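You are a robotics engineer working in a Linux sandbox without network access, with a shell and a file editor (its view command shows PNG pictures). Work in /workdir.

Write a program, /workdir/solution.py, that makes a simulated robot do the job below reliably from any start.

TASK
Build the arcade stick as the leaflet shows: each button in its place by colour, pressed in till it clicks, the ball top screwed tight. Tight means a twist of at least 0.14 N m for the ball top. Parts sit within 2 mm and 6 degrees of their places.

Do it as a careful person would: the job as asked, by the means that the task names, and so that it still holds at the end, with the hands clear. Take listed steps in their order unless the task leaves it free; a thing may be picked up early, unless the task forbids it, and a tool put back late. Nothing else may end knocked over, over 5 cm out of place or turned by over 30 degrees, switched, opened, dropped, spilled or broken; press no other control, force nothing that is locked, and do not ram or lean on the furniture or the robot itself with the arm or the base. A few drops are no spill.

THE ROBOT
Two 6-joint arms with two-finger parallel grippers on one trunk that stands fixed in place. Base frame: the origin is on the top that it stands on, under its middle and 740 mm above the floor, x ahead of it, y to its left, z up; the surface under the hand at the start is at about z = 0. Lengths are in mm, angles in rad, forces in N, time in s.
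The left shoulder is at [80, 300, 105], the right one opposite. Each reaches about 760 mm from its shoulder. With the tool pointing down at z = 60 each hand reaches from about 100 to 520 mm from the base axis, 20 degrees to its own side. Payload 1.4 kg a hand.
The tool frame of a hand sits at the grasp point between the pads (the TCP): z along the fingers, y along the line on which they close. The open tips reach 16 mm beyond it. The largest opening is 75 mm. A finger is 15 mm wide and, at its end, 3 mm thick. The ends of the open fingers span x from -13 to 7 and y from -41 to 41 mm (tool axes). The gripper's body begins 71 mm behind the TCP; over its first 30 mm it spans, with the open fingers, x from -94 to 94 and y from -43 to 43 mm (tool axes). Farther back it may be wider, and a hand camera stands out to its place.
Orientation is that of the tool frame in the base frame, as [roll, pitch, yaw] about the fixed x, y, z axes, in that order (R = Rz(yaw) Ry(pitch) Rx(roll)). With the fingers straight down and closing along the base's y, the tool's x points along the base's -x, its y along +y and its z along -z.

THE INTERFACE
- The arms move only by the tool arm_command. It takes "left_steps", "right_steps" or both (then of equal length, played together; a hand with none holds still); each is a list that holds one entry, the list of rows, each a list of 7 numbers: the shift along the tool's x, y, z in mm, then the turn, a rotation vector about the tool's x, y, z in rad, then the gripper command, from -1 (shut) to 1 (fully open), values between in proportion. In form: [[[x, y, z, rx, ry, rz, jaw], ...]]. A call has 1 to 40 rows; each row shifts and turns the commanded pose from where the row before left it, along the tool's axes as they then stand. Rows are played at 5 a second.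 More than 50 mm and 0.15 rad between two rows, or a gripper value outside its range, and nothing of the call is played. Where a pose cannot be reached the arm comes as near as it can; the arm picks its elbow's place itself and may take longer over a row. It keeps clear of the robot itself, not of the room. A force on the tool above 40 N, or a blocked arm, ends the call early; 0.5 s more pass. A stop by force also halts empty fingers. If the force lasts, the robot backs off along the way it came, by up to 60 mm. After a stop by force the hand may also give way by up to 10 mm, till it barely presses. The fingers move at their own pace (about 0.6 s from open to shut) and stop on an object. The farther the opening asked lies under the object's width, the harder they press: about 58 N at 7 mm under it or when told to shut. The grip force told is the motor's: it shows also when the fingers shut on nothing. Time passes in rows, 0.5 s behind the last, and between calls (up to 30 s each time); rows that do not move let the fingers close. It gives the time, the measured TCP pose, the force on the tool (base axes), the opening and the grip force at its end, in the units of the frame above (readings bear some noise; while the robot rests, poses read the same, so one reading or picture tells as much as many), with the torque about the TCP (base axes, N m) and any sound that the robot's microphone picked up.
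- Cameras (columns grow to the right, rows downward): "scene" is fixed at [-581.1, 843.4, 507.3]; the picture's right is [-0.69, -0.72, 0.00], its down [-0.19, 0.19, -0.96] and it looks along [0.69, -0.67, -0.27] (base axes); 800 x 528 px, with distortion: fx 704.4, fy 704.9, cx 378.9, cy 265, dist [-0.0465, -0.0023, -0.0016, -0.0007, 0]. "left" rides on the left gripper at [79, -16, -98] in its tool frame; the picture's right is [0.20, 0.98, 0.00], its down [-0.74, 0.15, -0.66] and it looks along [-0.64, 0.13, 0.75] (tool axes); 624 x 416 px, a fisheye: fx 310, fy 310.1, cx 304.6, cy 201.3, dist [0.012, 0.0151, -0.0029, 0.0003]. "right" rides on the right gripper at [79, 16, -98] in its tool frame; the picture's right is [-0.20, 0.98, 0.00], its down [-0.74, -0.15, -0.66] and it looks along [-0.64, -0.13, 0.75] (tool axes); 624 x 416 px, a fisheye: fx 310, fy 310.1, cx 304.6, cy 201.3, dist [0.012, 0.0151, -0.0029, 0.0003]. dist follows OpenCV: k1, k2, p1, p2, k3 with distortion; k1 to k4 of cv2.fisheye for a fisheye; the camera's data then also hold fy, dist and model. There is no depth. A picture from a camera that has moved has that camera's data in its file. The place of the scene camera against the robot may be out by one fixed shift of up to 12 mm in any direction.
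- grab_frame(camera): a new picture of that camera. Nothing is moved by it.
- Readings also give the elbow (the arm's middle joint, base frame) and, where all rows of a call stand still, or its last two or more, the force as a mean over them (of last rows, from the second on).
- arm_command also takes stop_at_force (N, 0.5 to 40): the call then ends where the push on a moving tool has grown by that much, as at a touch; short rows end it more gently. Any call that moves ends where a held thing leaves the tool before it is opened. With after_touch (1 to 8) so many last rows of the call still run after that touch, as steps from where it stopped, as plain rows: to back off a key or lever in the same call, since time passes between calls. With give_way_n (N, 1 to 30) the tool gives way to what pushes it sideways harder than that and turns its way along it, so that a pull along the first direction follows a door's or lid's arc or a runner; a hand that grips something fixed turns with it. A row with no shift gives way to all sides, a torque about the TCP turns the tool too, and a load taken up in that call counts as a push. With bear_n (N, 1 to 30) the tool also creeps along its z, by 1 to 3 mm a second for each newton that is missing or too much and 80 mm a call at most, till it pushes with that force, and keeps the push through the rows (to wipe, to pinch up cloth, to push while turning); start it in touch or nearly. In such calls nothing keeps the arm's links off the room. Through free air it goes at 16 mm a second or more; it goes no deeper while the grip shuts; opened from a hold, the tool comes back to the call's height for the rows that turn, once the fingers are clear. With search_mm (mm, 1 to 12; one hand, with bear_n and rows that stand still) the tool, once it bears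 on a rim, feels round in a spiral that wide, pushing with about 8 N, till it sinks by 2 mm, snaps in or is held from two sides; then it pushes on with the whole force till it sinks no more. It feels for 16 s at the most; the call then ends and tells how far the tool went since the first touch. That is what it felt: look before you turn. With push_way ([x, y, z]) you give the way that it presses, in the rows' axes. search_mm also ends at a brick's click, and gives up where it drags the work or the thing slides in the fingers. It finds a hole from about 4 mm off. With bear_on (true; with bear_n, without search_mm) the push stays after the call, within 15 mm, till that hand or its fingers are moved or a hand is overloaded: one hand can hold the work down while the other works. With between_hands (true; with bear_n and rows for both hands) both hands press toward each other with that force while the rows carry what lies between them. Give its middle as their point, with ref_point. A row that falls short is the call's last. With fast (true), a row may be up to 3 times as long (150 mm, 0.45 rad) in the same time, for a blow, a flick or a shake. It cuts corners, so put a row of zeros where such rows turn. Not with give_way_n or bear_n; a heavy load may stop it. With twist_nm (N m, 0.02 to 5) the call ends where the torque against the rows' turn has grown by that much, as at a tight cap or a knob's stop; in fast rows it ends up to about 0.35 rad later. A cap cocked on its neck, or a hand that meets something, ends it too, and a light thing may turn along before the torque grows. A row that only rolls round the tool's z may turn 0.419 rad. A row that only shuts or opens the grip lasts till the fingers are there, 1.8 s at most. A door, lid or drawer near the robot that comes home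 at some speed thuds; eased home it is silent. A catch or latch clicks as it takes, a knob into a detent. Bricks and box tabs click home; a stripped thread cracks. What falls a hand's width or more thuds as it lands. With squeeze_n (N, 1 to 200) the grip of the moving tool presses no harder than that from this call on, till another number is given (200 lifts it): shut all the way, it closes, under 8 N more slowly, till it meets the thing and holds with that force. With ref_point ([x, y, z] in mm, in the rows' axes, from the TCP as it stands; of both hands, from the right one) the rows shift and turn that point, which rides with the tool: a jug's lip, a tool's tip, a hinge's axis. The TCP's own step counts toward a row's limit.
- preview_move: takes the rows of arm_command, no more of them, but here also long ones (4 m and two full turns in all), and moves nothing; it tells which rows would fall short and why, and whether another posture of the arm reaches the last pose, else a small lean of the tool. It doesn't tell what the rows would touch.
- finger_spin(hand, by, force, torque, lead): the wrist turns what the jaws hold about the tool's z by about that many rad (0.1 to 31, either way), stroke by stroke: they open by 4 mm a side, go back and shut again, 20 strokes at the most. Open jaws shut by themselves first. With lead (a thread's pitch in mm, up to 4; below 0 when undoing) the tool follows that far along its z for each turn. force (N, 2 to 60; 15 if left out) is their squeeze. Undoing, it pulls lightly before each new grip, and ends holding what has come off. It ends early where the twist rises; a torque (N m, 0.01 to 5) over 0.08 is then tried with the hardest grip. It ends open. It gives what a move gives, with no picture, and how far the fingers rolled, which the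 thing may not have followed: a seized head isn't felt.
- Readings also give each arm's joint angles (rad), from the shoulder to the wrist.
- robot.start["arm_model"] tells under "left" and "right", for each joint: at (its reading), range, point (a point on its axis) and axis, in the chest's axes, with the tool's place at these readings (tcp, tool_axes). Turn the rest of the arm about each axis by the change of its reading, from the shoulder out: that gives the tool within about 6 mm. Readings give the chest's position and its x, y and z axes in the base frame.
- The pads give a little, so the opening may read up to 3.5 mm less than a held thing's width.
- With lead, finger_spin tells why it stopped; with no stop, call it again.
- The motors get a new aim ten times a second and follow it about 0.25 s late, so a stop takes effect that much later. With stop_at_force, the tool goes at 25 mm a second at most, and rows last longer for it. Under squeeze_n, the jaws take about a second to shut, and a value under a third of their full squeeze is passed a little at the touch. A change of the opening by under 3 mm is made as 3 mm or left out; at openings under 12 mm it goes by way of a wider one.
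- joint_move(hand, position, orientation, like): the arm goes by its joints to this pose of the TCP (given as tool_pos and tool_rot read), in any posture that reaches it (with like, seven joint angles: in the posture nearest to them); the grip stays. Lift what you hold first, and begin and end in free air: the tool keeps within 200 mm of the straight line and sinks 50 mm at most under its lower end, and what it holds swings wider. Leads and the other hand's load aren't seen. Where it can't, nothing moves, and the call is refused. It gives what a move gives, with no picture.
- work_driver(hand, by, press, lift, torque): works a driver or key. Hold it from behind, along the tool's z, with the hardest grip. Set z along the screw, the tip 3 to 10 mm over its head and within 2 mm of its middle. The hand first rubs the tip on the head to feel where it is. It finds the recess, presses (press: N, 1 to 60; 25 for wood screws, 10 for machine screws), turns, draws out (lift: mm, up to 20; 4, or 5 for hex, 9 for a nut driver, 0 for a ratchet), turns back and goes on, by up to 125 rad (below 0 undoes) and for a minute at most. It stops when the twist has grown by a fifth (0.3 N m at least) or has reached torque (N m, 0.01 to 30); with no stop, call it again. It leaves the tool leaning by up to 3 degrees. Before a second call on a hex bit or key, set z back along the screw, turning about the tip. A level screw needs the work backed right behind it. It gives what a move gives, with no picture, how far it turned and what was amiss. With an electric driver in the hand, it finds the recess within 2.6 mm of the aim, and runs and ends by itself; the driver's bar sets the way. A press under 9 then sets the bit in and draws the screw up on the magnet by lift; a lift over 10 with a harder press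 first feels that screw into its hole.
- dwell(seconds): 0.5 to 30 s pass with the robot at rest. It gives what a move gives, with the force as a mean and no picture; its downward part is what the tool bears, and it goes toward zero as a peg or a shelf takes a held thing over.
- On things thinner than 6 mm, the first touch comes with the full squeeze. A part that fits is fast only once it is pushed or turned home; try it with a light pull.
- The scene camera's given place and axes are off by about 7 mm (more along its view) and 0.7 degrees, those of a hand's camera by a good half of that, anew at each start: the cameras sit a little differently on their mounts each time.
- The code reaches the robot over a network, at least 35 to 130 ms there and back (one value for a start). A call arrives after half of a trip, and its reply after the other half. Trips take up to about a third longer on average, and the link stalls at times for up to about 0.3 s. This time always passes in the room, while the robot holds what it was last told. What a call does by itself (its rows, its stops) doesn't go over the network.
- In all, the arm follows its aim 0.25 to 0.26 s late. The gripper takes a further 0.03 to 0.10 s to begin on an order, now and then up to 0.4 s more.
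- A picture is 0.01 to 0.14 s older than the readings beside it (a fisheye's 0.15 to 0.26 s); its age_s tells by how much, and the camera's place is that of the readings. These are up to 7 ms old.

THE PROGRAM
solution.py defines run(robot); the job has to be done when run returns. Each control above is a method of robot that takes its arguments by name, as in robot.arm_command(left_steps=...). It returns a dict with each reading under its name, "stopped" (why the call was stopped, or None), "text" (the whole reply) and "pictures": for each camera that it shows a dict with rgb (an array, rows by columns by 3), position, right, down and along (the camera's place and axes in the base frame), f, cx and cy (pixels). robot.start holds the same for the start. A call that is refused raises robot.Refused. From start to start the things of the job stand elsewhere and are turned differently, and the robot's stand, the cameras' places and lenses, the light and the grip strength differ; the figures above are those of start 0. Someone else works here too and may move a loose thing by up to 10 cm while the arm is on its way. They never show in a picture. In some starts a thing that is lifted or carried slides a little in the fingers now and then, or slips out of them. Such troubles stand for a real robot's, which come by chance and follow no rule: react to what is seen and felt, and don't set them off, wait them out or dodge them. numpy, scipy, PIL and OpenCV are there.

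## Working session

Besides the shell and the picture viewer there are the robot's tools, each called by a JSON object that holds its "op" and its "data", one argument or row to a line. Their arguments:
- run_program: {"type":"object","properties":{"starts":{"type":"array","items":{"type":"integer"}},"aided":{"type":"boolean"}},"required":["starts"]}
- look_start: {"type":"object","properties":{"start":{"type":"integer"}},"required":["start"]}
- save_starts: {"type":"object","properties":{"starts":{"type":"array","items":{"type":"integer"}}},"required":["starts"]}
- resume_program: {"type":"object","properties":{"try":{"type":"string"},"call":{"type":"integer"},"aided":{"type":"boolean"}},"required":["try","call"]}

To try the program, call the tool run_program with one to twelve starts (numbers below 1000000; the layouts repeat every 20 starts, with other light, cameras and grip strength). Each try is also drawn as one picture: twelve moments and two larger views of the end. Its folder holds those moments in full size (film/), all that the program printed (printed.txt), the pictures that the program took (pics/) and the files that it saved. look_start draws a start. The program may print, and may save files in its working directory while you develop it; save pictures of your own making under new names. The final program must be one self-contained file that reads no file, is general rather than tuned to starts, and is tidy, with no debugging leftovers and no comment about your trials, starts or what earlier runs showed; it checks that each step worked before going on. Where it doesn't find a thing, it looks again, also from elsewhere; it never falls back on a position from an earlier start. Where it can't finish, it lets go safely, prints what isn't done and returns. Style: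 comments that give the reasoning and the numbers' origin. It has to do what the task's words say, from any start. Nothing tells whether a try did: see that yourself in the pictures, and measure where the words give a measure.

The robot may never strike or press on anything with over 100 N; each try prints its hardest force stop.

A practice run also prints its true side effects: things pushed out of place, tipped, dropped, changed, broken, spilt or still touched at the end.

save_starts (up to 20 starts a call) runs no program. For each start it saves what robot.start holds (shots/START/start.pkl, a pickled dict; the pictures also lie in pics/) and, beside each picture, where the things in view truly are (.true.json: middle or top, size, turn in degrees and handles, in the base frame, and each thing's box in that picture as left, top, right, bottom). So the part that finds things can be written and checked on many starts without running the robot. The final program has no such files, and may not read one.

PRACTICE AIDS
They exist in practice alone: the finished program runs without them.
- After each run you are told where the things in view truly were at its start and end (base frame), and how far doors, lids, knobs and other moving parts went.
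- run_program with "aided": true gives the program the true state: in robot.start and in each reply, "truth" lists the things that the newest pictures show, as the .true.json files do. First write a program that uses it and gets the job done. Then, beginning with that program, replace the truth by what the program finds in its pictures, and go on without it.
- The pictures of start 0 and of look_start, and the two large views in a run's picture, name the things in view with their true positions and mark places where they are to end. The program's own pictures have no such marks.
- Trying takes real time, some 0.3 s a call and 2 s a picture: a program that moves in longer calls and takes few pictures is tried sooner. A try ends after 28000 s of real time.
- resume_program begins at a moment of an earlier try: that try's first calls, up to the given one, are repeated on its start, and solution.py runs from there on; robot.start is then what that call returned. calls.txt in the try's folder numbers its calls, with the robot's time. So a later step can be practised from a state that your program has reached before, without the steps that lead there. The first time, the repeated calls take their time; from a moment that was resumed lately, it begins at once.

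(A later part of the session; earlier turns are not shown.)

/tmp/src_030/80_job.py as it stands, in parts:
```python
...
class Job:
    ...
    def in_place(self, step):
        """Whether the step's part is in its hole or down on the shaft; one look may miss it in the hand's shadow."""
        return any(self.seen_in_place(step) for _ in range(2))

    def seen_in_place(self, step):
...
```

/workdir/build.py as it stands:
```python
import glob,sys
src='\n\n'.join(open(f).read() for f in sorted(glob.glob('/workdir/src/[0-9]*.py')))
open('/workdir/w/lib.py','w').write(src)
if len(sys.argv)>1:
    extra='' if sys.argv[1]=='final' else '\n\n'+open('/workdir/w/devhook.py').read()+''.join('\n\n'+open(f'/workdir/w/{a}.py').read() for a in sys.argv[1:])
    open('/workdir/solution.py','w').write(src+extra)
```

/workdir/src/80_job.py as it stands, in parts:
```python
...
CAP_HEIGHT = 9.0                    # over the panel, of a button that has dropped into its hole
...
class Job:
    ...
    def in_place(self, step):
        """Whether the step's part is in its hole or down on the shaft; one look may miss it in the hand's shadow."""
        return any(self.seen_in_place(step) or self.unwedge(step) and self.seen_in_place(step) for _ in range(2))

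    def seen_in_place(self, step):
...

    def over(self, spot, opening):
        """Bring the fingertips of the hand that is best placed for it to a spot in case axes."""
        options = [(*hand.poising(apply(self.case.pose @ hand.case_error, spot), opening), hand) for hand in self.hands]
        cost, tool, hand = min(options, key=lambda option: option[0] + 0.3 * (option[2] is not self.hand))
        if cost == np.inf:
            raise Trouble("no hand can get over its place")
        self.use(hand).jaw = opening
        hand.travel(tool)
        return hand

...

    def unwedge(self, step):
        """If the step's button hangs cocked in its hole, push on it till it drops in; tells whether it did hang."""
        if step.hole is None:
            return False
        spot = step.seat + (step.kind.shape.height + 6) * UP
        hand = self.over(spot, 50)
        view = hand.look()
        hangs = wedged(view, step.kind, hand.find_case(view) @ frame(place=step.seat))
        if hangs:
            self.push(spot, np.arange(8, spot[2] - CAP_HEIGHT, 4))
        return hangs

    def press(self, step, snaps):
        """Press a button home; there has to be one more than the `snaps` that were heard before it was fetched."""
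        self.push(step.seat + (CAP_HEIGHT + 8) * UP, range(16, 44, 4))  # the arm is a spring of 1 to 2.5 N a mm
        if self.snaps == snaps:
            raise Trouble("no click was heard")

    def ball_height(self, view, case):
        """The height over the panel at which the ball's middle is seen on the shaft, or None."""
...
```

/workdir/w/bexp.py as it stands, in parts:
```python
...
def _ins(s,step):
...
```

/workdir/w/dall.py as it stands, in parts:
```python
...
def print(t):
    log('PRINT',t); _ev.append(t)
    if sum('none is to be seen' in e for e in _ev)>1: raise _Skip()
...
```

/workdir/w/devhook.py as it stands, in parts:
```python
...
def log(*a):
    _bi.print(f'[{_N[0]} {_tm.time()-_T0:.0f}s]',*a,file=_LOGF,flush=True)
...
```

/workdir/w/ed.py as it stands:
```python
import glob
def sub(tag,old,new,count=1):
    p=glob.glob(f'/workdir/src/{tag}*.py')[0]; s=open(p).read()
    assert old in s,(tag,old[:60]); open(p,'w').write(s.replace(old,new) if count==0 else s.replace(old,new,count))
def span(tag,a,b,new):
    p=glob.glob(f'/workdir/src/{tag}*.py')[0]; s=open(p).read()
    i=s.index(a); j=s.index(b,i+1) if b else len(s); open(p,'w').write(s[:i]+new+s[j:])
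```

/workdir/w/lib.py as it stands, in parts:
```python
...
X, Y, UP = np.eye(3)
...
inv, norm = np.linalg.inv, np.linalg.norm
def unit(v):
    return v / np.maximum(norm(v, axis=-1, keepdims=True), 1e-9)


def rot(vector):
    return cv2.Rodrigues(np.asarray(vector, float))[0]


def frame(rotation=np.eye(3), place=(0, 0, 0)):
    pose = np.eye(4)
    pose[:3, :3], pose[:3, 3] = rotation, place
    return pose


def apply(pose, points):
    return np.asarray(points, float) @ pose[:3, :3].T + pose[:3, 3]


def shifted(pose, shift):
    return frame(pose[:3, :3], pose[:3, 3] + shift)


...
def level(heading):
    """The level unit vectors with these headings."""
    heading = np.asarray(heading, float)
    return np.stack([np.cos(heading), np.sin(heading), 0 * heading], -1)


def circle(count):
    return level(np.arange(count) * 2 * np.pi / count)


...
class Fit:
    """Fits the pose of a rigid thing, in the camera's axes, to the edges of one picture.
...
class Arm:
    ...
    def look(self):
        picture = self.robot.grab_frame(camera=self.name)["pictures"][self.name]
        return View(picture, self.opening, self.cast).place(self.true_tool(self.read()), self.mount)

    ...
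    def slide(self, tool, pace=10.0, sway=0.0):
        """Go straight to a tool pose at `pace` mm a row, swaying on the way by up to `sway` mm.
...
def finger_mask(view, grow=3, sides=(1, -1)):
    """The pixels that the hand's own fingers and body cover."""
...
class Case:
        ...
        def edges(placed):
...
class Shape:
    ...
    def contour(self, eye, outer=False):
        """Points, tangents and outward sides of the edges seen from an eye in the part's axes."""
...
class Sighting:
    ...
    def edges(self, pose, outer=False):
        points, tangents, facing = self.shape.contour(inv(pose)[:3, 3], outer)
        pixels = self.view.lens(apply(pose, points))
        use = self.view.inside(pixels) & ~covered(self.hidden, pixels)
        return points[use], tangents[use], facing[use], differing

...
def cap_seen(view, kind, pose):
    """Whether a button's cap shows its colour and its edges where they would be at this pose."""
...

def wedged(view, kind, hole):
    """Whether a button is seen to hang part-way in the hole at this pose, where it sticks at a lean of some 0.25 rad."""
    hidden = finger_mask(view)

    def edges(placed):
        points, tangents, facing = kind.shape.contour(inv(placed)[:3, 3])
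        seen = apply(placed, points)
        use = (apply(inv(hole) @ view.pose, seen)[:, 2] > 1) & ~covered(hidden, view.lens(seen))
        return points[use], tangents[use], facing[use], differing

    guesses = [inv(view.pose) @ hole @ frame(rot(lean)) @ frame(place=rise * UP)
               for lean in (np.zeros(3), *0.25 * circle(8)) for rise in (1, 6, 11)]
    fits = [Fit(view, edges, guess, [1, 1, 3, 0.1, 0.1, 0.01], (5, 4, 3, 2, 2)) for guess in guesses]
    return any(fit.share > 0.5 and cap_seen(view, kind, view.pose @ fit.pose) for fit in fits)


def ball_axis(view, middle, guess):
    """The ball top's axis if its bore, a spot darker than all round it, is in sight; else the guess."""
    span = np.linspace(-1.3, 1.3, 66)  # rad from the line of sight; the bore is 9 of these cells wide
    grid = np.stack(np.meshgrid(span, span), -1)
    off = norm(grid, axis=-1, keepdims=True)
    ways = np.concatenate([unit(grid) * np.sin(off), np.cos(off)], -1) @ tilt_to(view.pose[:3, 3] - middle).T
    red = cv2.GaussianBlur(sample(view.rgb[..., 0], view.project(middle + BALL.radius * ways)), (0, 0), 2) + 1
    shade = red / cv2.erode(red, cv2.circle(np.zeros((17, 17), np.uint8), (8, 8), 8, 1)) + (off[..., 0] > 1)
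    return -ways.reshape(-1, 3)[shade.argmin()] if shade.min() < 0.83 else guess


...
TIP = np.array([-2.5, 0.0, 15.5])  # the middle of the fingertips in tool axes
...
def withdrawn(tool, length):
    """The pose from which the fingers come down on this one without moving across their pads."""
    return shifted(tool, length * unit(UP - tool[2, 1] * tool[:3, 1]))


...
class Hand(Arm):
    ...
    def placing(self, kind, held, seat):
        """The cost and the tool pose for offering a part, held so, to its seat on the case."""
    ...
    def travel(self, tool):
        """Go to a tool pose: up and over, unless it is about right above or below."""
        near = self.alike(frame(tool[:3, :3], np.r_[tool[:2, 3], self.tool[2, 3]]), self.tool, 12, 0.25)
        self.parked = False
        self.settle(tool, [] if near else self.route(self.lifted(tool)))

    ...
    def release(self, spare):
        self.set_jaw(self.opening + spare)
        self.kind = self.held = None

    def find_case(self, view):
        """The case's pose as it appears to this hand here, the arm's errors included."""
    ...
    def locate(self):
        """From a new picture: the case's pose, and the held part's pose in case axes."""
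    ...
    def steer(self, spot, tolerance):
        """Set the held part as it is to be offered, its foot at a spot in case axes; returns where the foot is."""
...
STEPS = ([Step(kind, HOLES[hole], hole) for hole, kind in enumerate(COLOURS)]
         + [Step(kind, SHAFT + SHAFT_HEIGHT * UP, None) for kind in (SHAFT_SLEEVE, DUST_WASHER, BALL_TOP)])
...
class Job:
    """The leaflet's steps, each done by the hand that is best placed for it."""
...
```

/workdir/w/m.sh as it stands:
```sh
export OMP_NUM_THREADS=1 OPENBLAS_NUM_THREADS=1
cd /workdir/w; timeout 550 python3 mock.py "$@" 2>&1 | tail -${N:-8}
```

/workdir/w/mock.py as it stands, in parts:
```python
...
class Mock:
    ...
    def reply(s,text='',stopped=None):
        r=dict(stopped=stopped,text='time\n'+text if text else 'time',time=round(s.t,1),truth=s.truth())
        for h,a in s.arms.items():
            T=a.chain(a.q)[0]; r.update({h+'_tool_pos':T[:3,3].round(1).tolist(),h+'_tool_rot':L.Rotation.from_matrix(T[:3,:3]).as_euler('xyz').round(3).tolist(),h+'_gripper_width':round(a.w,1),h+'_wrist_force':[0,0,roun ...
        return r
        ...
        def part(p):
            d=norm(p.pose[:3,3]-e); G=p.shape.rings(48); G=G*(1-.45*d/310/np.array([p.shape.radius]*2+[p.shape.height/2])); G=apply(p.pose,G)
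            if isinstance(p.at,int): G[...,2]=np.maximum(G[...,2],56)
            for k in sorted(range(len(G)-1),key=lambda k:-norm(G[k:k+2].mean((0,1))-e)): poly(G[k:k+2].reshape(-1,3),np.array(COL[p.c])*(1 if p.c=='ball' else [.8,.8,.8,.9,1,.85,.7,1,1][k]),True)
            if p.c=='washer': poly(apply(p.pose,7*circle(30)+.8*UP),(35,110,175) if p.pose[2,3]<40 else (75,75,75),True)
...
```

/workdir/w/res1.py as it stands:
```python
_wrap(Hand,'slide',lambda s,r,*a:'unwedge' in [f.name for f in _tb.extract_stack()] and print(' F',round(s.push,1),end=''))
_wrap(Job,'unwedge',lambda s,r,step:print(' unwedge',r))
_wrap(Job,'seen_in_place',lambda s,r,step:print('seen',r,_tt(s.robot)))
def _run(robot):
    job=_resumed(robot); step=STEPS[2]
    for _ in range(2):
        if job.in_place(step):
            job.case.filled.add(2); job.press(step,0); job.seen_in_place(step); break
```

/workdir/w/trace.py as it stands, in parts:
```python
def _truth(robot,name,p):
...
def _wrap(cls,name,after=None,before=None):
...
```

```bash
cd /workdir/w; cp /tmp/src_030/80_job.py ../src/80_job.py; cat > e_.py <<'E'
from ed import *
span('50','def wedged(','    hidden = finger_mask(view)\n\n    def edges(placed):\n        points, tangents, facing = kind.shape.contour(inv(placed)[:3, 3])\n        seen','''def wedged_axis(view, kind, hole):
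    """The axis of a button that is seen to stick part-way in the hole at this pose, in the hole's axes; or None."""
''')
span('50','    guesses = [inv(view.pose) @ hole','def ball_axis','''    # Between its lead-in and its body, a button jams at a lean of 0.25 to 0.45 rad.
    guesses = [inv(view.pose) @ hole @ frame(rot(lean)) @ frame(place=rise * UP)
               for lean in (*0.2 * circle(6), *0.4 * circle(10)) for rise in (6, 11)]
    fit = max((Fit(view, edges, guess, [1, 1, 3, 0.1, 0.1, 0.01], (5, 4, 3, 2, 2)) for guess in guesses),
              key=lambda fit: fit.share)
    pose = view.pose @ fit.pose
    return (inv(hole) @ pose)[:3, 2] if fit.share > 0.5 and cap_seen(view, kind, pose) else None


''')
sub('80','''        return any(self.seen_in_place(step) for _ in range(2))
''','''        return any(self.seen_in_place(step) or self.unwedge(step) and self.seen_in_place(step) for _ in range(2))
''')
sub('80','''    def over(self, spot, opening):''','''    def unwedge(self, step):
        """If the step's button sticks cocked in its hole, nudge it upright so that it drops in; tells if it stuck."""
        if step.hole is None:
            return False
        shape = step.kind.shape
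        hand = self.over(step.seat + (shape.height + 6) * UP, 50)
        view = hand.look()
        axis = wedged_axis(view, step.kind, hand.find_case(view) @ frame(place=step.seat))
        if axis is None:
            return False
        # The shut fingertips start clear of its overhanging side, and pass just above the caps round it.
        middle, lean = step.seat + (CAP_HEIGHT + 5) * UP, unit(axis * [1, 1, 0])
        hand = self.over(middle + (shape.radius + 22) * lean, 0)
        end = apply(hand.find_case(hand.look()), middle + (shape.radius - 4) * lean)
        hand.slide(shifted(hand.tool, end - apply(hand.tool, TIP)), 2.5)
        hand.slide(shifted(hand.tool, 25 * UP))
        return True

    def over(self, spot, opening):''')
E
python3 e_.py; cat >> res1.py <<'E'
_wa=wedged_axis
def wedged_axis(*a):
    r=_wa(*a); print('axis',r,end=''); return r
E
cd ..; python3 build.py trace res res1
```

```text
(no output)
```

{"op": "resume_program", "data": {
  "try": "032_start526834",
  "call": 250,
  "aided": true
}}

```text
start 526834: the program ran to its end; ended at 590 s after 41 calls; force stops 0; side effects: none; picture: runs/037_start526834/film.png
truly, at the start (base frame, mm): shaft sleeve middle [144.0, 235.0, 6.0], turned 85.0 degrees; dust washer middle [195.0, 206.0, 12.0], turned -90.0 degrees; teal button middle [446.0, 197.0, 19.0], turned -97.0 degrees; yellow button middle [313.0, -285.0, 20.0], turned 43.0 degrees; red button middle [272.0, 251.0, 20.0], turned 56.0 degrees; purple button middle [257.0, -221.0, 20.0], turned 71.0 degrees; red button middle [430.0, -157.0, 20.0], turned -121.0 degrees; purple button middle [434.0, 288.0, 20.0], turned 162.0 degrees; yellow button middle [222.0, -311.0, 20.0], turned -64.0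 degrees; teal button middle [325.0, 205.0, 20.0], turned 5.0 degrees; small white button middle [347.0, 304.0, 20.0], turned -153.0 degrees; small white button middle [431.0, -314.0, 20.0], turned 47.0 degrees; ball top middle [320.0, -204.0, 21.0], turned -90.0 degrees; microfibre cloth middle [285.0, 462.0, 15.0], its own corners [[369.0, 430.0, 9.0], [307.0, 485.0, 1.0], [165.0, 510.0, 1.0], [307.0, 359.0, 1.0]], 26% lying open; arcade stick case middle [300.0, -14.0, 48.0], turned -90.0 degrees; arcade kit mat middle [300.0, -14.0, 7.0], turned -90.0 degrees
truly, at the end (base frame, mm): shaft sleeve middle [144.0, 235.0, 6.0], turned 85.0 degrees; dust washer middle [195.0, 206.0, 12.0], turned -90.0 degrees; teal button middle [304.0, -10.0, 49.0], turned -135.0 degrees; yellow button middle [313.0, -285.0, 20.0], turned 42.0 degrees; red button middle [272.0, 251.0, 20.0], turned 56.0 degrees; red button middle [430.0, -157.0, 20.0], turned -121.0 degrees; purple button middle [434.0, 288.0, 20.0], turned 162.0 degrees; yellow button middle [222.0, -311.0, 20.0], turned -64.0 degrees; teal button middle [127.0, 14.0, 16.0], turned -55.0 degrees; small white button middle [366.0, -30.0, 48.0], turned 162.0 degrees; small white button middle [366.0, 8.0, 48.0], turned 92.0 degrees; ball top middle [320.0, -204.0, 21.0], turned -90.0 degrees; arcade stick case middle [300.0, -14.0, 48.0], turned -90.0 degrees; arcade kit mat middle [300.0, -14.0, 7.0], turned -90.0 degrees; microfibre cloth middle [285.0, 462.0, 15.0], its own corners [[369.0, 430.0, 9.0], [307.0, 485.0, 1.0], [165.0, 510.0, 1.0], [307.0, 359.0, 1.0]], 26% lying open; arcade stick leaflet middle [583.0, 6.0, 133.0], turned -89.0 degrees
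seen False ([3.0, -2.0, 9.0], 26)
axis [ 0.38 -0.19  0.91] F 2.7 F -0.8 unwedge True
seen False ([3.0, -3.0, 10.0], 32)
seen False ([3.0, -3.0, 10.0], 32)
axis [ 0.34 -0.35  0.87] F 2.2 F -0.7 unwedge True
seen False ([4.0, 1.0, 9.0], 27)
seen False ([4.0, 1.0, 9.0], 27)
axis [0.43 0.11 0.89] F 1.9 F -0.2 unwedge True
seen False ([-1.0, -3.0, 9.0], 22)
seen False ([-1.0, -3.0, 9.0], 22)
axis [-0.06 -0.28  0.96] F 1.3 F -1.5 unwedge True
seen True ([0.0, 0.0, -7.0], 0)
 "solution.py", line 2167, in run
    try: _run(robot)
         ~~~~^^^^^^^
  File "solution.py", line 2202, in _run
    job.case.filled.add(2); job.press(step,0); job.seen_in_place(step); break
                            ~~~~~~~~~^^^^^^^^
  File "solution.py", line 2108, in g
    try: r=f(self,*a,**k)
           ~^^^^^^^^^^^^^
TypeError: Job.press() takes 2 positional arguments but 3 were given
```

{"op": "resume_program", "data": {
  "try": "032_start526834",
  "call": 141,
  "aided": true
}}

```text
start 526834: the program ran to its end; ended at 257 s after 10 calls; force stops 0; side effects: none; picture: runs/038_start526834/film.png
truly, at the start (base frame, mm): shaft sleeve middle [144.0, 235.0, 6.0], turned 85.0 degrees; dust washer middle [195.0, 206.0, 12.0], turned -90.0 degrees; teal button middle [446.0, 197.0, 19.0], turned -97.0 degrees; yellow button middle [313.0, -285.0, 20.0], turned 43.0 degrees; red button middle [272.0, 251.0, 20.0], turned 56.0 degrees; purple button middle [257.0, -221.0, 20.0], turned 71.0 degrees; red button middle [430.0, -157.0, 20.0], turned -121.0 degrees; purple button middle [434.0, 288.0, 20.0], turned 162.0 degrees; yellow button middle [222.0, -311.0, 20.0], turned -64.0 degrees; teal button middle [325.0, 205.0, 20.0], turned 5.0 degrees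; small white button middle [347.0, 304.0, 20.0], turned -153.0 degrees; small white button middle [431.0, -314.0, 20.0], turned 47.0 degrees; ball top middle [320.0, -204.0, 21.0], turned -90.0 degrees; microfibre cloth middle [285.0, 462.0, 15.0], its own corners [[369.0, 430.0, 9.0], [307.0, 485.0, 1.0], [165.0, 510.0, 1.0], [307.0, 359.0, 1.0]], 26% lying open; arcade stick case middle [300.0, -14.0, 48.0], turned -90.0 degrees; arcade kit mat middle [300.0, -14.0, 7.0], turned -90.0 degrees
truly, at the end (base frame, mm): shaft sleeve middle [144.0, 235.0, 6.0], turned 85.0 degrees; dust washer middle [195.0, 206.0, 12.0], turned -90.0 degrees; teal button middle [304.0, -10.0, 49.0], turned -158.0 degrees; yellow button middle [313.0, -285.0, 20.0], turned 42.0 degrees; purple button middle [257.0, -221.0, 20.0], turned 71.0 degrees; red button middle [430.0, -157.0, 20.0], turned -121.0 degrees; purple button middle [434.0, 288.0, 20.0], turned 162.0 degrees; yellow button middle [222.0, -311.0, 20.0], turned -64.0 degrees; teal button middle [325.0, 205.0, 20.0], turned 5.0 degrees; small white button middle [366.0, -30.0, 48.0], turned 162.0 degrees; small white button middle [366.0, 8.0, 48.0], turned 92.0 degrees; ball top middle [320.0, -204.0, 21.0], turned -90.0 degrees; arcade stick case middle [300.0, -14.0, 48.0], turned -90.0 degrees; arcade kit mat middle [300.0, -14.0, 7.0], turned -90.0 degrees; arcade stick leaflet middle [583.0, 6.0, 133.0], turned -89.0 degrees
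seen False ([1.0, -2.0, 8.0], 15)
axis [ 0.1  -0.24  0.97] F 1.1 F -1.2 unwedge True
seen True ([0.0, 0.0, -7.0], 0)
 "solution.py", line 2167, in run
    try: _run(robot)
         ~~~~^^^^^^^
  File "solution.py", line 2202, in _run
    job.case.filled.add(2); job.press(step,0); job.seen_in_place(step); break
                            ~~~~~~~~~^^^^^^^^
  File "solution.py", line 2108, in g
    try: r=f(self,*a,**k)
           ~^^^^^^^^^^^^^
TypeError: Job.press() takes 2 positional arguments but 3 were given
```

```bash
cd /workdir; cp /tmp/solution_030.py solution.py; cat w/drop.py; cat w/dall.py
```

```text
# dev: drop each listed kind once while it is carried
import random as _rnd
_DROP=set()
_trav=Hand.travel
def _trav2(s,T):
    if 'insert' in [f.name for f in _tb.extract_stack()] and s.robot.tag in _DROP:
        _DROP.discard(s.robot.tag); r=_rnd.Random(str(s.reply['time'])+str(s.aim))
        path=s.spaced(s.route(s.lifted(T))); k=r.randint(2,min(len(path)-1,30))
        cm=[s.aim+s.lead,*np.clip(np.array(path[:k+1])+s.lead,*s.limits.T)]; P=[s.chain(q)[0] for q in cm]
        rows=[[*map(float,step_between(a,b)),-1 if i<k-1 else .4] for i,(a,b) in enumerate(zip(P,P[1:]))]
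        s.reply=s.robot.arm_command(**{f"{s.name}_steps":[rows]}); s.aim=cm[-1]-s.lead; s.jaw=52; s.parked=False
        log('DROPPED at',_r(s.tool[:3,3],0)); raise Trouble('dropped on purpose')
    return _trav(s,T)
Hand.travel=_trav2
_pp=Job.prepare
def _pp2(s):
    _pp(s); r=_rnd.Random(str(s.case.pose))
    for k in r.sample(range(10),6)+[10,11,12]: _DROP.add((STEPS[k].kind.name,STEPS[k].hole))
Job.prepare=_pp2
_ev=[]
class _Skip(Exception): pass
def print(t):
    log('PRINT',t); _ev.append(t)
    if sum('none is to be seen' in e for e in _ev)>1: raise _Skip()
_do1=Job.do
def _do2(s,step):
    _ev.clear()
    try: _do1(s,step)
    except (_Skip,Trouble): _bi.print('FAILED',step.kind.name,step.hole,_N[0]); log('FAILED'); _ev.clear(); s.finish(step)
Job.do=_do2
```

```bash
cd /workdir/w; cat > e_.py <<'E'
from ed import *
sub('80','''        # The shut fingertips start clear of its overhanging side, and pass just above the caps round it.
        middle, lean = step.seat + (CAP_HEIGHT + 5) * UP, unit(axis * [1, 1, 0])
        hand = self.over(middle + (shape.radius + 22) * lean, 0)
''','''        # The fingertips start clear of its overhanging side and pass just above the caps round it. They stand
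        # a little apart, so that they do not glance off the round flange.
        middle, lean = step.seat + (CAP_HEIGHT + 2) * UP, unit(axis * [1, 1, 0])
        hand = self.over(middle + (shape.radius + 25) * lean, 12)
''')
E
python3 e_.py; sed -i 's/job.press(step,0)/job.press(step)/' res1.py; cd ..; python3 build.py trace res res1
```

```text
(no output)
```

{"op": "resume_program", "data": {
  "try": "032_start526834",
  "call": 250,
  "aided": true
}}

```text
start 526834: the program ran to its end; ended at 519 s after 16 calls; force stops 0; side effects: none; picture: runs/039_start526834/film.png
truly, at the start (base frame, mm): shaft sleeve middle [144.0, 235.0, 6.0], turned 85.0 degrees; dust washer middle [195.0, 206.0, 12.0], turned -90.0 degrees; teal button middle [446.0, 197.0, 19.0], turned -97.0 degrees; yellow button middle [313.0, -285.0, 20.0], turned 43.0 degrees; red button middle [272.0, 251.0, 20.0], turned 56.0 degrees; purple button middle [257.0, -221.0, 20.0], turned 71.0 degrees; red button middle [430.0, -157.0, 20.0], turned -121.0 degrees; purple button middle [434.0, 288.0, 20.0], turned 162.0 degrees; yellow button middle [222.0, -311.0, 20.0], turned -64.0 degrees; teal button middle [325.0, 205.0, 20.0], turned 5.0 degrees; small white button middle [347.0, 304.0, 20.0], turned -153.0 degrees; small white button middle [431.0, -314.0, 20.0], turned 47.0 degrees; ball top middle [320.0, -204.0, 21.0], turned -90.0 degrees; microfibre cloth middle [285.0, 462.0, 15.0], its own corners [[369.0, 430.0, 9.0], [307.0, 485.0, 1.0], [165.0, 510.0, 1.0], [307.0, 359.0, 1.0]], 26% lying open; arcade stick case middle [300.0, -14.0, 48.0], turned -90.0 degrees; arcade kit mat middle [300.0, -14.0, 7.0], turned -90.0 degrees
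truly, at the end (base frame, mm): shaft sleeve middle [144.0, 235.0, 6.0], turned 85.0 degrees; dust washer middle [195.0, 206.0, 12.0], turned -90.0 degrees; teal button middle [304.0, -10.0, 48.0], turned -151.0 degrees; yellow button middle [313.0, -285.0, 20.0], turned 42.0 degrees; purple button middle [257.0, -221.0, 20.0], turned 71.0 degrees; red button middle [430.0, -157.0, 20.0], turned -121.0 degrees; purple button middle [434.0, 288.0, 20.0], turned 162.0 degrees; yellow button middle [222.0, -311.0, 20.0], turned -64.0 degrees; teal button middle [127.0, 14.0, 16.0], turned -55.0 degrees; small white button middle [366.0, -30.0, 48.0], turned 162.0 degrees; small white button middle [366.0, 8.0, 48.0], turned 92.0 degrees; ball top middle [320.0, -204.0, 21.0], turned -90.0 degrees; arcade stick case middle [300.0, -14.0, 48.0], turned -90.0 degrees; arcade kit mat middle [300.0, -14.0, 7.0], turned -90.0 degrees; arcade stick leaflet middle [583.0, 6.0, 133.0], turned -89.0 degrees
seen False ([3.0, -2.0, 9.0], 26)
axis [ 0.38 -0.19  0.91] F 2.7 F -0.8 unwedge True
seen True ([0.0, 0.0, -7.0], 0)
seen True ([0.0, 0.0, -8.0], 0)
```

```bash
cd /workdir; cp /tmp/solution_030.py solution.py; grep travel runs/039_start526834/dev.txt | head; grep travel runs/037_start526834/dev.txt | head -16
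```

```text
[0 1s]  travel L [293.0, -9.0, 95.0] pitch 0.30 roll 0.00 j6 -0.1 slack 0.59
[2 6s]  travel L [291.0, -12.0, 108.0] pitch 0.30 roll 0.00 j6 0.4 slack 0.52
[4 10s]  travel L [328.0, -30.0, 81.0] pitch 0.30 roll 0.00 j6 0.4 slack 0.56
[8 22s]  travel L [291.0, -11.0, 94.0] pitch 0.30 roll 0.00 j6 0.4 slack 0.57
[10 26s]  travel L [291.0, -11.0, 87.0] pitch 0.30 roll 0.00 j6 0.4 slack 0.60
[14 33s]  travel L [291.0, -11.0, 95.0] pitch 0.30 roll 0.00 j6 0.4 slack 0.57
[0 1s]  travel L [293.0, -9.0, 95.0] pitch 0.30 roll 0.00 j6 -0.1 slack 0.59
[2 6s]  travel L [291.0, -12.0, 108.0] pitch 0.30 roll 0.00 j6 0.4 slack 0.52
[4 11s]  travel L [326.0, -29.0, 84.0] pitch 0.30 roll 0.00 j6 0.4 slack 0.56
[8 21s]  travel L [291.0, -11.0, 95.0] pitch 0.30 roll 0.00 j6 0.4 slack 0.57
[10 25s]  travel L [297.0, -8.0, 94.0] pitch 0.30 roll 0.00 j6 -0.6 slack 0.52
[12 31s]  travel L [289.0, -15.0, 108.0] pitch 0.30 roll 0.00 j6 0.9 slack 0.39
[14 37s]  travel L [317.0, -42.0, 84.0] pitch 0.30 roll 0.00 j6 0.9 slack 0.41
[18 48s]  travel L [290.0, -15.0, 95.0] pitch 0.30 roll 0.00 j6 0.9 slack 0.44
[20 52s]  travel L [300.0, -10.0, 95.0] pitch 0.20 roll 0.00 j6 -1.2 slack 0.31
[22 59s]  travel L [290.0, -19.0, 108.0] pitch 0.30 roll 0.00 j6 1.5 slack 0.20
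[24 66s]  travel L [330.0, -0.0, 85.0] pitch 0.30 roll 0.00 j6 0.0 slack 0.61
[28 74s]  travel L [292.0, -18.0, 95.0] pitch 0.20 roll 0.00 j6 1.4 slack 0.25
[31 80s]  travel R [292.0, -20.0, 95.0] pitch 0.30 roll 0.00 j6 -0.1 slack 0.62
[33 84s]  travel R [295.0, -22.0, 108.0] pitch 0.30 roll 0.00 j6 0.5 slack 0.54
[35 88s]  travel R [286.0, -59.0, 84.0] pitch 0.30 roll 0.00 j6 0.5 slack 0.65
[39 97s]  travel R [295.0, -22.0, 95.0] pitch 0.30 roll 0.00 j6 0.5 slack 0.59
```

```bash
cd /workdir; cat > w/wdg.py <<'E'
# dev: let go of each button cocked in its hole once
import random as _rnd
del STEPS[10:]
_W=set(); _ins=Job.insert
def _ins2(s,step):
    if step.hole in _W: return _ins(s,step)
    _W.add(step.hole); h=s.hand; r=_rnd.Random(str(h.reply['time'])+str(h.aim))
    cost,tool=h.placing(h.kind,h.held,step.seat)
    if cost==np.inf: return _ins(s,step)
    h.travel(shifted(tool,11*UP)); h.steer(step.seat+6*UP,.7); case,part=h.locate()
    want=frame(rot(r.uniform(.25,.45)*level(r.uniform(0,7))),step.seat)@frame(place=r.uniform(7,9.5)*UP)
    ax=np.cross(part[:3,2],want[:3,2]); move=frame(rot(ax),want[:3,3])@frame(place=-part[:3,3])
    T=case@move@inv(case)@h.tool
    h.slide(shifted(T,15*UP),8); h.slide(T,2.5); h.release(10); h.slide(withdrawn(h.tool,25)); log(' COCKED')
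Job.insert=_ins2
def _sp(s,r,step):
    t,T=_truth(s.robot,step.kind.name,step.seat); log(' SEEN',r,t is not None and (_r(t-step.seat,0),T['tilt']))
_wrap(Job,'seen_in_place',_sp)
E
python3 build.py trace wdg; N=3 sh w/m.sh 1
```

```text
teal button: a line leaves the left arm's reach; trying again
The arcade stick is built.
MOCK 1 undone [('sleeve', None), ('washer', None), ('ball', None)] sim 1268s pics 313 cpu 260s
```

{"op": "run_program", "data": {
  "starts": [400,403,406,409,412],
  "aided": true
}}

```text
start 400: the program ran to its end; ended at 1146 s after 608 calls; force stops 0; side effects: none; picture: runs/040_start400/film.png
truly, at the start (base frame, mm): shaft sleeve middle [196.0, 156.0, 6.0], turned 91.0 degrees; dust washer middle [245.0, 206.0, 12.0], turned -90.0 degrees; teal button middle [497.0, 108.0, 19.0], turned -38.0 degrees; yellow button middle [379.0, -302.0, 20.0], turned 8.0 degrees; red button middle [320.0, 256.0, 20.0], turned 73.0 degrees; purple button middle [305.0, -204.0, 20.0], turned -90.0 degrees; red button middle [451.0, -229.0, 20.0], turned -147.0 degrees; purple button middle [488.0, 242.0, 20.0], turned 60.0 degrees; yellow button middle [240.0, -348.0, 18.0], turned -6.0 degrees; teal button middle [403.0, 187.0, 20.0], turned 64.0 degrees; small white button middle [388.0, 244.0, 20.0], turned -18.0 degrees; small white button middle [547.0, -372.0, 16.0], turned -42.0 degrees; ball top middle [370.0, -204.0, 21.0], turned -90.0 degrees; microfibre cloth middle [335.0, 462.0, 15.0], its own corners [[419.0, 430.0, 9.0], [357.0, 485.0, 1.0], [215.0, 510.0, 1.0], [357.0, 359.0, 1.0]], 26% lying open; arcade stick case middle [350.0, -14.0, 48.0], turned -90.0 degrees; arcade kit mat middle [350.0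, -14.0, 7.0], turned -90.0 degrees
truly, at the end (base frame, mm): shaft sleeve middle [196.0, 156.0, 6.0], turned 91.0 degrees; dust washer middle [245.0, 206.0, 12.0], turned -90.0 degrees; teal button middle [319.0, -121.0, 48.0], turned -135.0 degrees; yellow button middle [367.0, -47.0, 48.0], turned 112.0 degrees; red button middle [313.0, -10.0, 48.0], turned -116.0 degrees; purple button middle [360.0, -121.0, 48.0], turned -137.0 degrees; red button middle [367.0, -84.0, 48.0], turned -132.0 degrees; purple button middle [326.0, -47.0, 48.0], turned 0.0 degrees; yellow button middle [326.0, -84.0, 48.0], turned -17.0 degrees; teal button middle [354.0, -10.0, 48.0], turned -25.0 degrees; small white button middle [416.0, 8.0, 48.0], turned -123.0 degrees; small white button middle [416.0, -30.0, 48.0], turned 1.0 degrees; ball top middle [370.0, -204.0, 21.0], turned -90.0 degrees; microfibre cloth middle [335.0, 462.0, 15.0], its own corners [[419.0, 430.0, 9.0], [357.0, 485.0, 1.0], [215.0, 510.0, 1.0], [357.0, 359.0, 1.0]], 26% lying open; arcade stick case middle [350.0, -14.0, 48.0], turned -90.0 degrees; arcade kit mat middle [350.0, -14.0, 7.0], turned -90.0 degrees
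white button: a line leaves the left arm's reach; trying again
teal button: a line leaves the left arm's reach; trying again
yellow button: a line leaves the right arm's reach; trying again
red button: a line leaves the left arm's reach; trying again
red button: it is not seen in its place; trying again
yellow button: it is not seen in its place; trying again
The arcade stick is built.

start 403: the program ran to its end; ended at 3093 s after 1468 calls; force stops 1, the hardest at 45 N; side effects: none; picture: runs/040_start403/film.png
truly, at the start (base frame, mm): shaft sleeve middle [268.0, 123.0, 17.0], turned -63.0 degrees; dust washer middle [195.0, 156.0, 12.0], turned -90.0 degrees; teal button middle [415.0, 122.0, 20.0], turned 44.0 degrees; yellow button middle [320.0, -319.0, 20.0], turned -90.0 degrees; red button middle [257.0, 273.0, 16.0], turned -3.0 degrees; purple button middle [152.0, -222.0, 18.0], turned -131.0 degrees; red button middle [385.0, -254.0, 20.0], turned -90.0 degrees; purple button middle [427.0, 189.0, 20.0], turned -28.0 degrees; yellow button middle [226.0, -331.0, 20.0], turned -57.0 degrees; teal button middle [315.0, 126.0, 20.0], turned -90.0 degrees; small white button middle [329.0, 210.0, 20.0], turned -23.0 degrees; small white button middle [396.0, -327.0, 20.0], turned 16.0 degrees; ball top middle [320.0, -254.0, 21.0], turned -90.0 degrees; microfibre cloth middle [285.0, 412.0, 15.0], its own corners [[369.0, 380.0, 9.0], [307.0, 435.0, 1.0], [165.0, 460.0, 1.0], [307.0, 309.0, 1.0]], 26% lying open; arcade stick case middle [300.0, -64.0, 48.0], turned -90.0 degrees; arcade stick leaflet middle [562.0, -69.0, 133.0], turned -90.0 degrees
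truly, at the end (base frame, mm): shaft sleeve middle [268.0, 122.0, 17.0], turned -63.0 degrees; dust washer middle [194.0, 155.0, 12.0], turned -90.0 degrees; teal button middle [285.0, -495.0, 16.0], turned -125.0 degrees; yellow button middle [317.0, -99.0, 48.0], turned 104.0 degrees; red button middle [109.0, 11.0, 16.0], turned -137.0 degrees; purple button middle [149.0, -223.0, 18.0], turned -134.0 degrees; red button middle [317.0, -136.0, 48.0], turned -91.0 degrees; purple button middle [427.0, 188.0, 20.0], turned -28.0 degrees; yellow button middle [226.0, -332.0, 20.0], turned -57.0 degrees; teal button middle [304.0, -62.0, 48.0], turned 179.0 degrees; small white button middle [366.0, -82.0, 48.0], turned -127.0 degrees; small white button middle [366.0, -44.0, 48.0], turned -44.0 degrees; ball top middle [320.0, -255.0, 21.0], turned -90.0 degrees; microfibre cloth middle [285.0, 412.0, 15.0], its own corners [[369.0, 380.0, 9.0], [307.0, 435.0, 1.0], [165.0, 460.0, 1.0], [307.0, 309.0, 1.0]], 26% lying open; arcade stick case middle [300.0, -66.0, 48.0], turned -90.0 degrees; arcade kit mat middle [300.0, -65.0, 7.0], turned -90.0 degrees
white button: it is not seen in its place; trying again
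white button: a line leaves the left arm's reach; trying again
teal button: it is not seen in its place; trying again
teal button: the hand rests on something; trying again
teal button: the hand rests on something; trying again
teal button: the hand rests on something; trying again
teal button: the hand rests on something; trying again
teal button: the hand rests on something; trying again
teal button: the hand rests on something; trying again
teal button: the hand rests on something; trying again
teal button: it is not between the fingers; trying again
teal button: it is not between the fingers; trying again
yellow button: it is not seen in its place; trying again
yellow button: the right arm stopped: stopped in row 1 (right hand): the force on the tool passed its limit at 45 N (the readings are from after the stop); the commanded pose is now the measured one; trying again
yellow button: it does not go into its place; trying again
red button: it is not seen in its place; trying again
red button: the hand rests on something; trying again
red button: no click was heard; trying again
red button: no click was heard; trying again
red button: no click was heard; trying again
red button: no click was heard; trying again
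red button: no click was heard; trying again
red button: no click was heard; trying again
red button: no click was heard; trying again
red button: no click was heard; trying again
red button: no click was heard; trying again
red button: no click was heard; trying again
red button: no click was heard; trying again
red button: no click was heard; trying again
red button: no click was heard; trying again
red button: no click was heard; trying again
red button: no click was heard; trying again
red button: no click was heard; trying again
red button: no click was heard; trying again
red button: no click was heard; trying again
Stopped: too many tries. Not done: red button, purple button, red button, purple button, yellow button, teal button.

start 406: the program ran to its end; ended at 2932 s after 1142 calls; force stops 0; side effects: none; picture: runs/040_start406/film.png
truly, at the start (base frame, mm): shaft sleeve middle [201.0, 356.0, 13.0], turned 73.0 degrees; dust washer middle [245.0, 306.0, 12.0], turned -90.0 degrees; teal button middle [496.0, 186.0, 19.0], turned -150.0 degrees; yellow button middle [392.0, -219.0, 20.0], turned 171.0 degrees; red button middle [305.0, 341.0, 20.0], turned -90.0 degrees; purple button middle [305.0, -104.0, 20.0], turned -90.0 degrees; red button middle [435.0, -104.0, 20.0], turned -90.0 degrees; purple button middle [435.0, 341.0, 20.0], turned -90.0 degrees; yellow button middle [283.0, -216.0, 20.0], turned 78.0 degrees; teal button middle [365.0, 276.0, 20.0], turned -90.0 degrees; small white button middle [370.0, 341.0, 20.0], turned -90.0 degrees; small white button middle [557.0, -193.0, 16.0], turned 12.0 degrees; ball top middle [370.0, -104.0, 21.0], turned -90.0 degrees; arcade stick case middle [350.0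, 86.0, 48.0], turned -90.0 degrees; arcade kit mat middle [350.0, 86.0, 7.0], turned -90.0 degrees; microfibre cloth middle [335.0, 562.0, 15.0], its own corners [[419.0, 530.0, 9.0], [357.0, 585.0, 1.0], [215.0, 610.0, 1.0], [357.0, 459.0, 1.0]], 26% lying open
truly, at the end (base frame, mm): shaft sleeve middle [201.0, 356.0, 13.0], turned 73.0 degrees; dust washer middle [249.0, 306.0, 12.0], turned -90.0 degrees; teal button middle [359.0, 90.0, 48.0], turned -164.0 degrees; yellow button middle [80.0, -8.0, 16.0], turned 142.0 degrees; red button middle [309.0, 341.0, 20.0], turned -90.0 degrees; purple button middle [309.0, -104.0, 20.0], turned -90.0 degrees; red button middle [439.0, -104.0, 20.0], turned -90.0 degrees; purple button middle [439.0, 341.0, 20.0], turned -90.0 degrees; yellow button middle [11.0, 61.0, 16.0], turned 22.0 degrees; teal button middle [375.0, 54.0, 64.0], turned -24.0 degrees; small white button middle [421.0, 108.0, 48.0], turned -165.0 degrees; small white button middle [421.0, 70.0, 48.0], turned 139.0 degrees; ball top middle [374.0, -104.0, 21.0], turned -90.0 degrees; microfibre cloth middle [335.0, 562.0, 15.0], its own corners [[419.0, 530.0, 9.0], [357.0, 585.0, 1.0], [215.0, 610.0, 1.0], [357.0, 459.0, 1.0]], 26% lying open; arcade stick case middle [355.0, 86.0, 48.0], turned -90.0 degrees; arcade kit mat middle [354.0, 86.0, 7.0], turned -90.0 degrees
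white button: a line leaves the left arm's reach; trying again
white button: it is not seen in its place; trying again
white button: the jaws stand at 0 mm; trying again
teal button: it is not seen in its place; trying again
teal button: the hand rests on something; trying again
teal button: the left arm stopped: stopped in row 11 (left hand): the held thing left the tool; the commanded pose is now the measured one; trying again
teal button: the jaws stand at 38 mm; trying again
teal button: the hand rests on something; trying again
teal button: the hand rests on something; trying again
teal button: the left arm stopped: stopped in row 6 (left hand): the held thing left the tool; the commanded pose is now the measured one; trying again
teal button: the jaws stand at 23 mm; trying again
yellow button: the hand rests on something; trying again
yellow button: the hand rests on something; trying again
yellow button: the hand rests on something; trying again
yellow button: the left arm stopped: stopped in row 12 (left hand): the held thing left the tool; the commanded pose is now the measured one; trying again
yellow button: the hand rests on something; trying again
yellow button: the hand rests on something; trying again
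yellow button: the hand rests on something; trying again
yellow button: the hand rests on something; trying again
yellow button: the hand rests on something; trying again
yellow button: the hand rests on something; trying again
yellow button: the hand rests on something; trying again
yellow button: the hand rests on something; trying again
yellow button: the hand rests on something; trying again
yellow button: the hand rests on something; trying again
yellow button: the hand rests on something; trying again
yellow button: the hand rests on something; trying again
yellow button: the left arm stopped: stopped in row 10 (left hand): the held thing left the tool; the commanded pose is now the measured one; trying again
yellow button: the left arm stopped: out of reach; trying again
yellow button: the left arm stopped: out of reach; trying again
Stopped: too many tries. Not done: yellow button, red button, purple button, red button, purple button, yellow button, teal button.

start 409: the program ran to its end; ended at 2309 s after 1101 calls; force stops 1, the hardest at 42 N; side effects: none; picture: runs/040_start409/film.png
truly, at the start (base frame, mm): shaft sleeve middle [390.0, 291.0, 17.0], turned 90.0 degrees; dust washer middle [245.0, 206.0, 12.0], turned -90.0 degrees; teal button middle [430.0, 176.0, 20.0], turned -90.0 degrees; yellow button middle [405.0, -343.0, 18.0], turned 119.0 degrees; red button middle [313.0, 261.0, 20.0], turned 172.0 degrees; purple button middle [305.0, -204.0, 20.0], turned -90.0 degrees; red button middle [435.0, -204.0, 20.0], turned -90.0 degrees; purple button middle [500.0, 231.0, 18.0], turned -137.0 degrees; yellow button middle [314.0, -379.0, 16.0], turned 162.0 degrees; teal button middle [365.0, 176.0,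 20.0], turned -90.0 degrees; small white button middle [370.0, 241.0, 20.0], turned -90.0 degrees; small white button middle [432.0, -286.0, 20.0], turned 127.0 degrees; ball top middle [370.0, -204.0, 21.0], turned -90.0 degrees; microfibre cloth middle [335.0, 462.0, 15.0], its own corners [[419.0, 430.0, 9.0], [357.0, 485.0, 1.0], [215.0, 510.0, 1.0], [357.0, 359.0, 1.0]], 26% lying open; arcade stick case middle [350.0, -14.0, 48.0], turned -90.0 degrees; arcade kit mat middle [350.0, -14.0, 7.0], turned -90.0 degrees
truly, at the end (base frame, mm): shaft sleeve middle [391.0, 292.0, 17.0], turned 90.0 degrees; dust washer middle [246.0, 207.0, 12.0], turned -90.0 degrees; teal button middle [321.0, -119.0, 48.0], turned -134.0 degrees; yellow button middle [328.0, -82.0, 48.0], turned -90.0 degrees; red button middle [369.0, -82.0, 48.0], turned 81.0 degrees; purple button middle [362.0, -119.0, 48.0], turned 164.0 degrees; red button middle [314.0, -8.0, 48.0], turned -1.0 degrees; purple button middle [327.0, -45.0, 48.0], turned -160.0 degrees; yellow button middle [368.0, -45.0, 48.0], turned -132.0 degrees; teal button middle [355.0, -8.0, 48.0], turned -30.0 degrees; small white button middle [417.0, 10.0, 48.0], turned -136.0 degrees; small white button middle [417.0, -28.0, 48.0], turned -157.0 degrees; ball top middle [371.0, -203.0, 21.0], turned -90.0 degrees; microfibre cloth middle [335.0, 462.0, 15.0], its own corners [[419.0, 430.0, 9.0], [357.0, 485.0, 1.0], [215.0, 510.0, 1.0], [357.0, 359.0, 1.0]], 26% lying open; arcade stick case middle [351.0, -12.0, 48.0], turned -90.0 degrees; arcade kit mat middle [351.0, -13.0, 7.0], turned -90.0 degrees
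white button: a line leaves the right arm's reach; trying again
teal button: a line leaves the left arm's reach; trying again
red button: it is not seen in its place; trying again
red button: the jaws stand at 0 mm; trying again
red button: the jaws stand at 0 mm; trying again
purple button: it is not seen in its place; trying again
purple button: the jaws stand at 37 mm; trying again
purple button: the hand rests on something; trying again
purple button: the hand rests on something; trying again
purple button: the right arm stopped: stopped in row 20 (right hand): the force on the tool passed its limit at 42 N (the readings are from after the stop); the commanded pose is now the measured one; trying again
purple button: the right arm stopped: stopped in row 10 (right hand): the held thing left the tool; the commanded pose is now the measured one; trying again
red button: it is not between the fingers; trying again
red button: it is not seen in its place; trying again
The arcade stick is built.

start 412: the program ran to its end; ended at 1853 s after 1005 calls; force stops 0; side effects: none; picture: runs/040_start412/film.png
truly, at the start (base frame, mm): shaft sleeve middle [478.0, 337.0, 17.0], turned 137.0 degrees; dust washer middle [245.0, 306.0, 12.0], turned -90.0 degrees; teal button middle [477.0, 284.0, 20.0], turned 167.0 degrees; yellow button middle [375.0, -219.0, 20.0], turned -16.0 degrees; red button middle [308.0, 303.0, 20.0], turned -45.0 degrees; purple button middle [320.0, -146.0, 20.0], turned -104.0 degrees; red button middle [435.0, -104.0, 20.0], turned -90.0 degrees; purple button middle [426.0, 396.0, 20.0], turned -42.0 degrees; yellow button middle [271.0, -200.0, 20.0], turned 143.0 degrees; teal button middle [365.0, 276.0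, 20.0], turned -90.0 degrees; small white button middle [370.0, 359.0, 20.0], turned 108.0 degrees; small white button middle [516.0, -148.0, 16.0], turned -101.0 degrees; ball top middle [370.0, -104.0, 21.0], turned -90.0 degrees; arcade stick case middle [350.0, 86.0, 48.0], turned -90.0 degrees; arcade kit mat middle [350.0, 86.0, 7.0], turned -90.0 degrees; arcade stick leaflet middle [615.0, 119.0, 133.0], turned -89.0 degrees
truly, at the end (base frame, mm): shaft sleeve middle [478.0, 337.0, 17.0], turned 137.0 degrees; dust washer middle [245.0, 306.0, 12.0], turned -90.0 degrees; teal button middle [354.0, 90.0, 48.0], turned 180.0 degrees; yellow button middle [367.0, 53.0, 48.0], turned 59.0 degrees; red button middle [313.0, 90.0, 48.0], turned 75.0 degrees; purple button middle [326.0, 53.0, 48.0], turned -43.0 degrees; red button middle [367.0, 16.0, 48.0], turned -60.0 degrees; purple button middle [360.0, -21.0, 48.0], turned -68.0 degrees; yellow button middle [326.0, 16.0, 48.0], turned 154.0 degrees; teal button middle [319.0, -21.0, 48.0], turned -109.0 degrees; small white button middle [416.0, 108.0, 48.0], turned 18.0 degrees; small white button middle [416.0, 70.0, 48.0], turned 3.0 degrees; ball top middle [370.0, -104.0, 21.0], turned -90.0 degrees; microfibre cloth middle [335.0, 562.0, 15.0], its own corners [[419.0, 530.0, 9.0], [357.0, 585.0, 1.0], [215.0, 610.0, 1.0], [357.0, 459.0, 1.0]], 26% lying open; arcade stick case middle [350.0, 86.0, 48.0], turned -90.0 degrees; arcade kit mat middle [350.0, 86.0, 7.0], turned -90.0 degrees
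white button: a line leaves the left arm's reach; trying again
white button: a line leaves the right arm's reach; trying again
white button: the right arm stopped: stopped in row 17 (right hand): the held thing left the tool; the commanded pose is now the measured one; trying again
yellow button: a line leaves the right arm's reach; trying again
red button: the left arm stopped: stopped in row 5 (left hand): the held thing left the tool; the commanded pose is now the measured one; trying again
purple button: it is not seen in its place; trying again
purple button: the jaws stand at 0 mm; trying again
purple button: the jaws stand at 27 mm; trying again
red button: it is not seen in its place; trying again
red button: the jaws stand at 23 mm; trying again
red button: the jaws stand at 0 mm; trying again
purple button: a line leaves the right arm's reach; trying again
The arcade stick is built.
```

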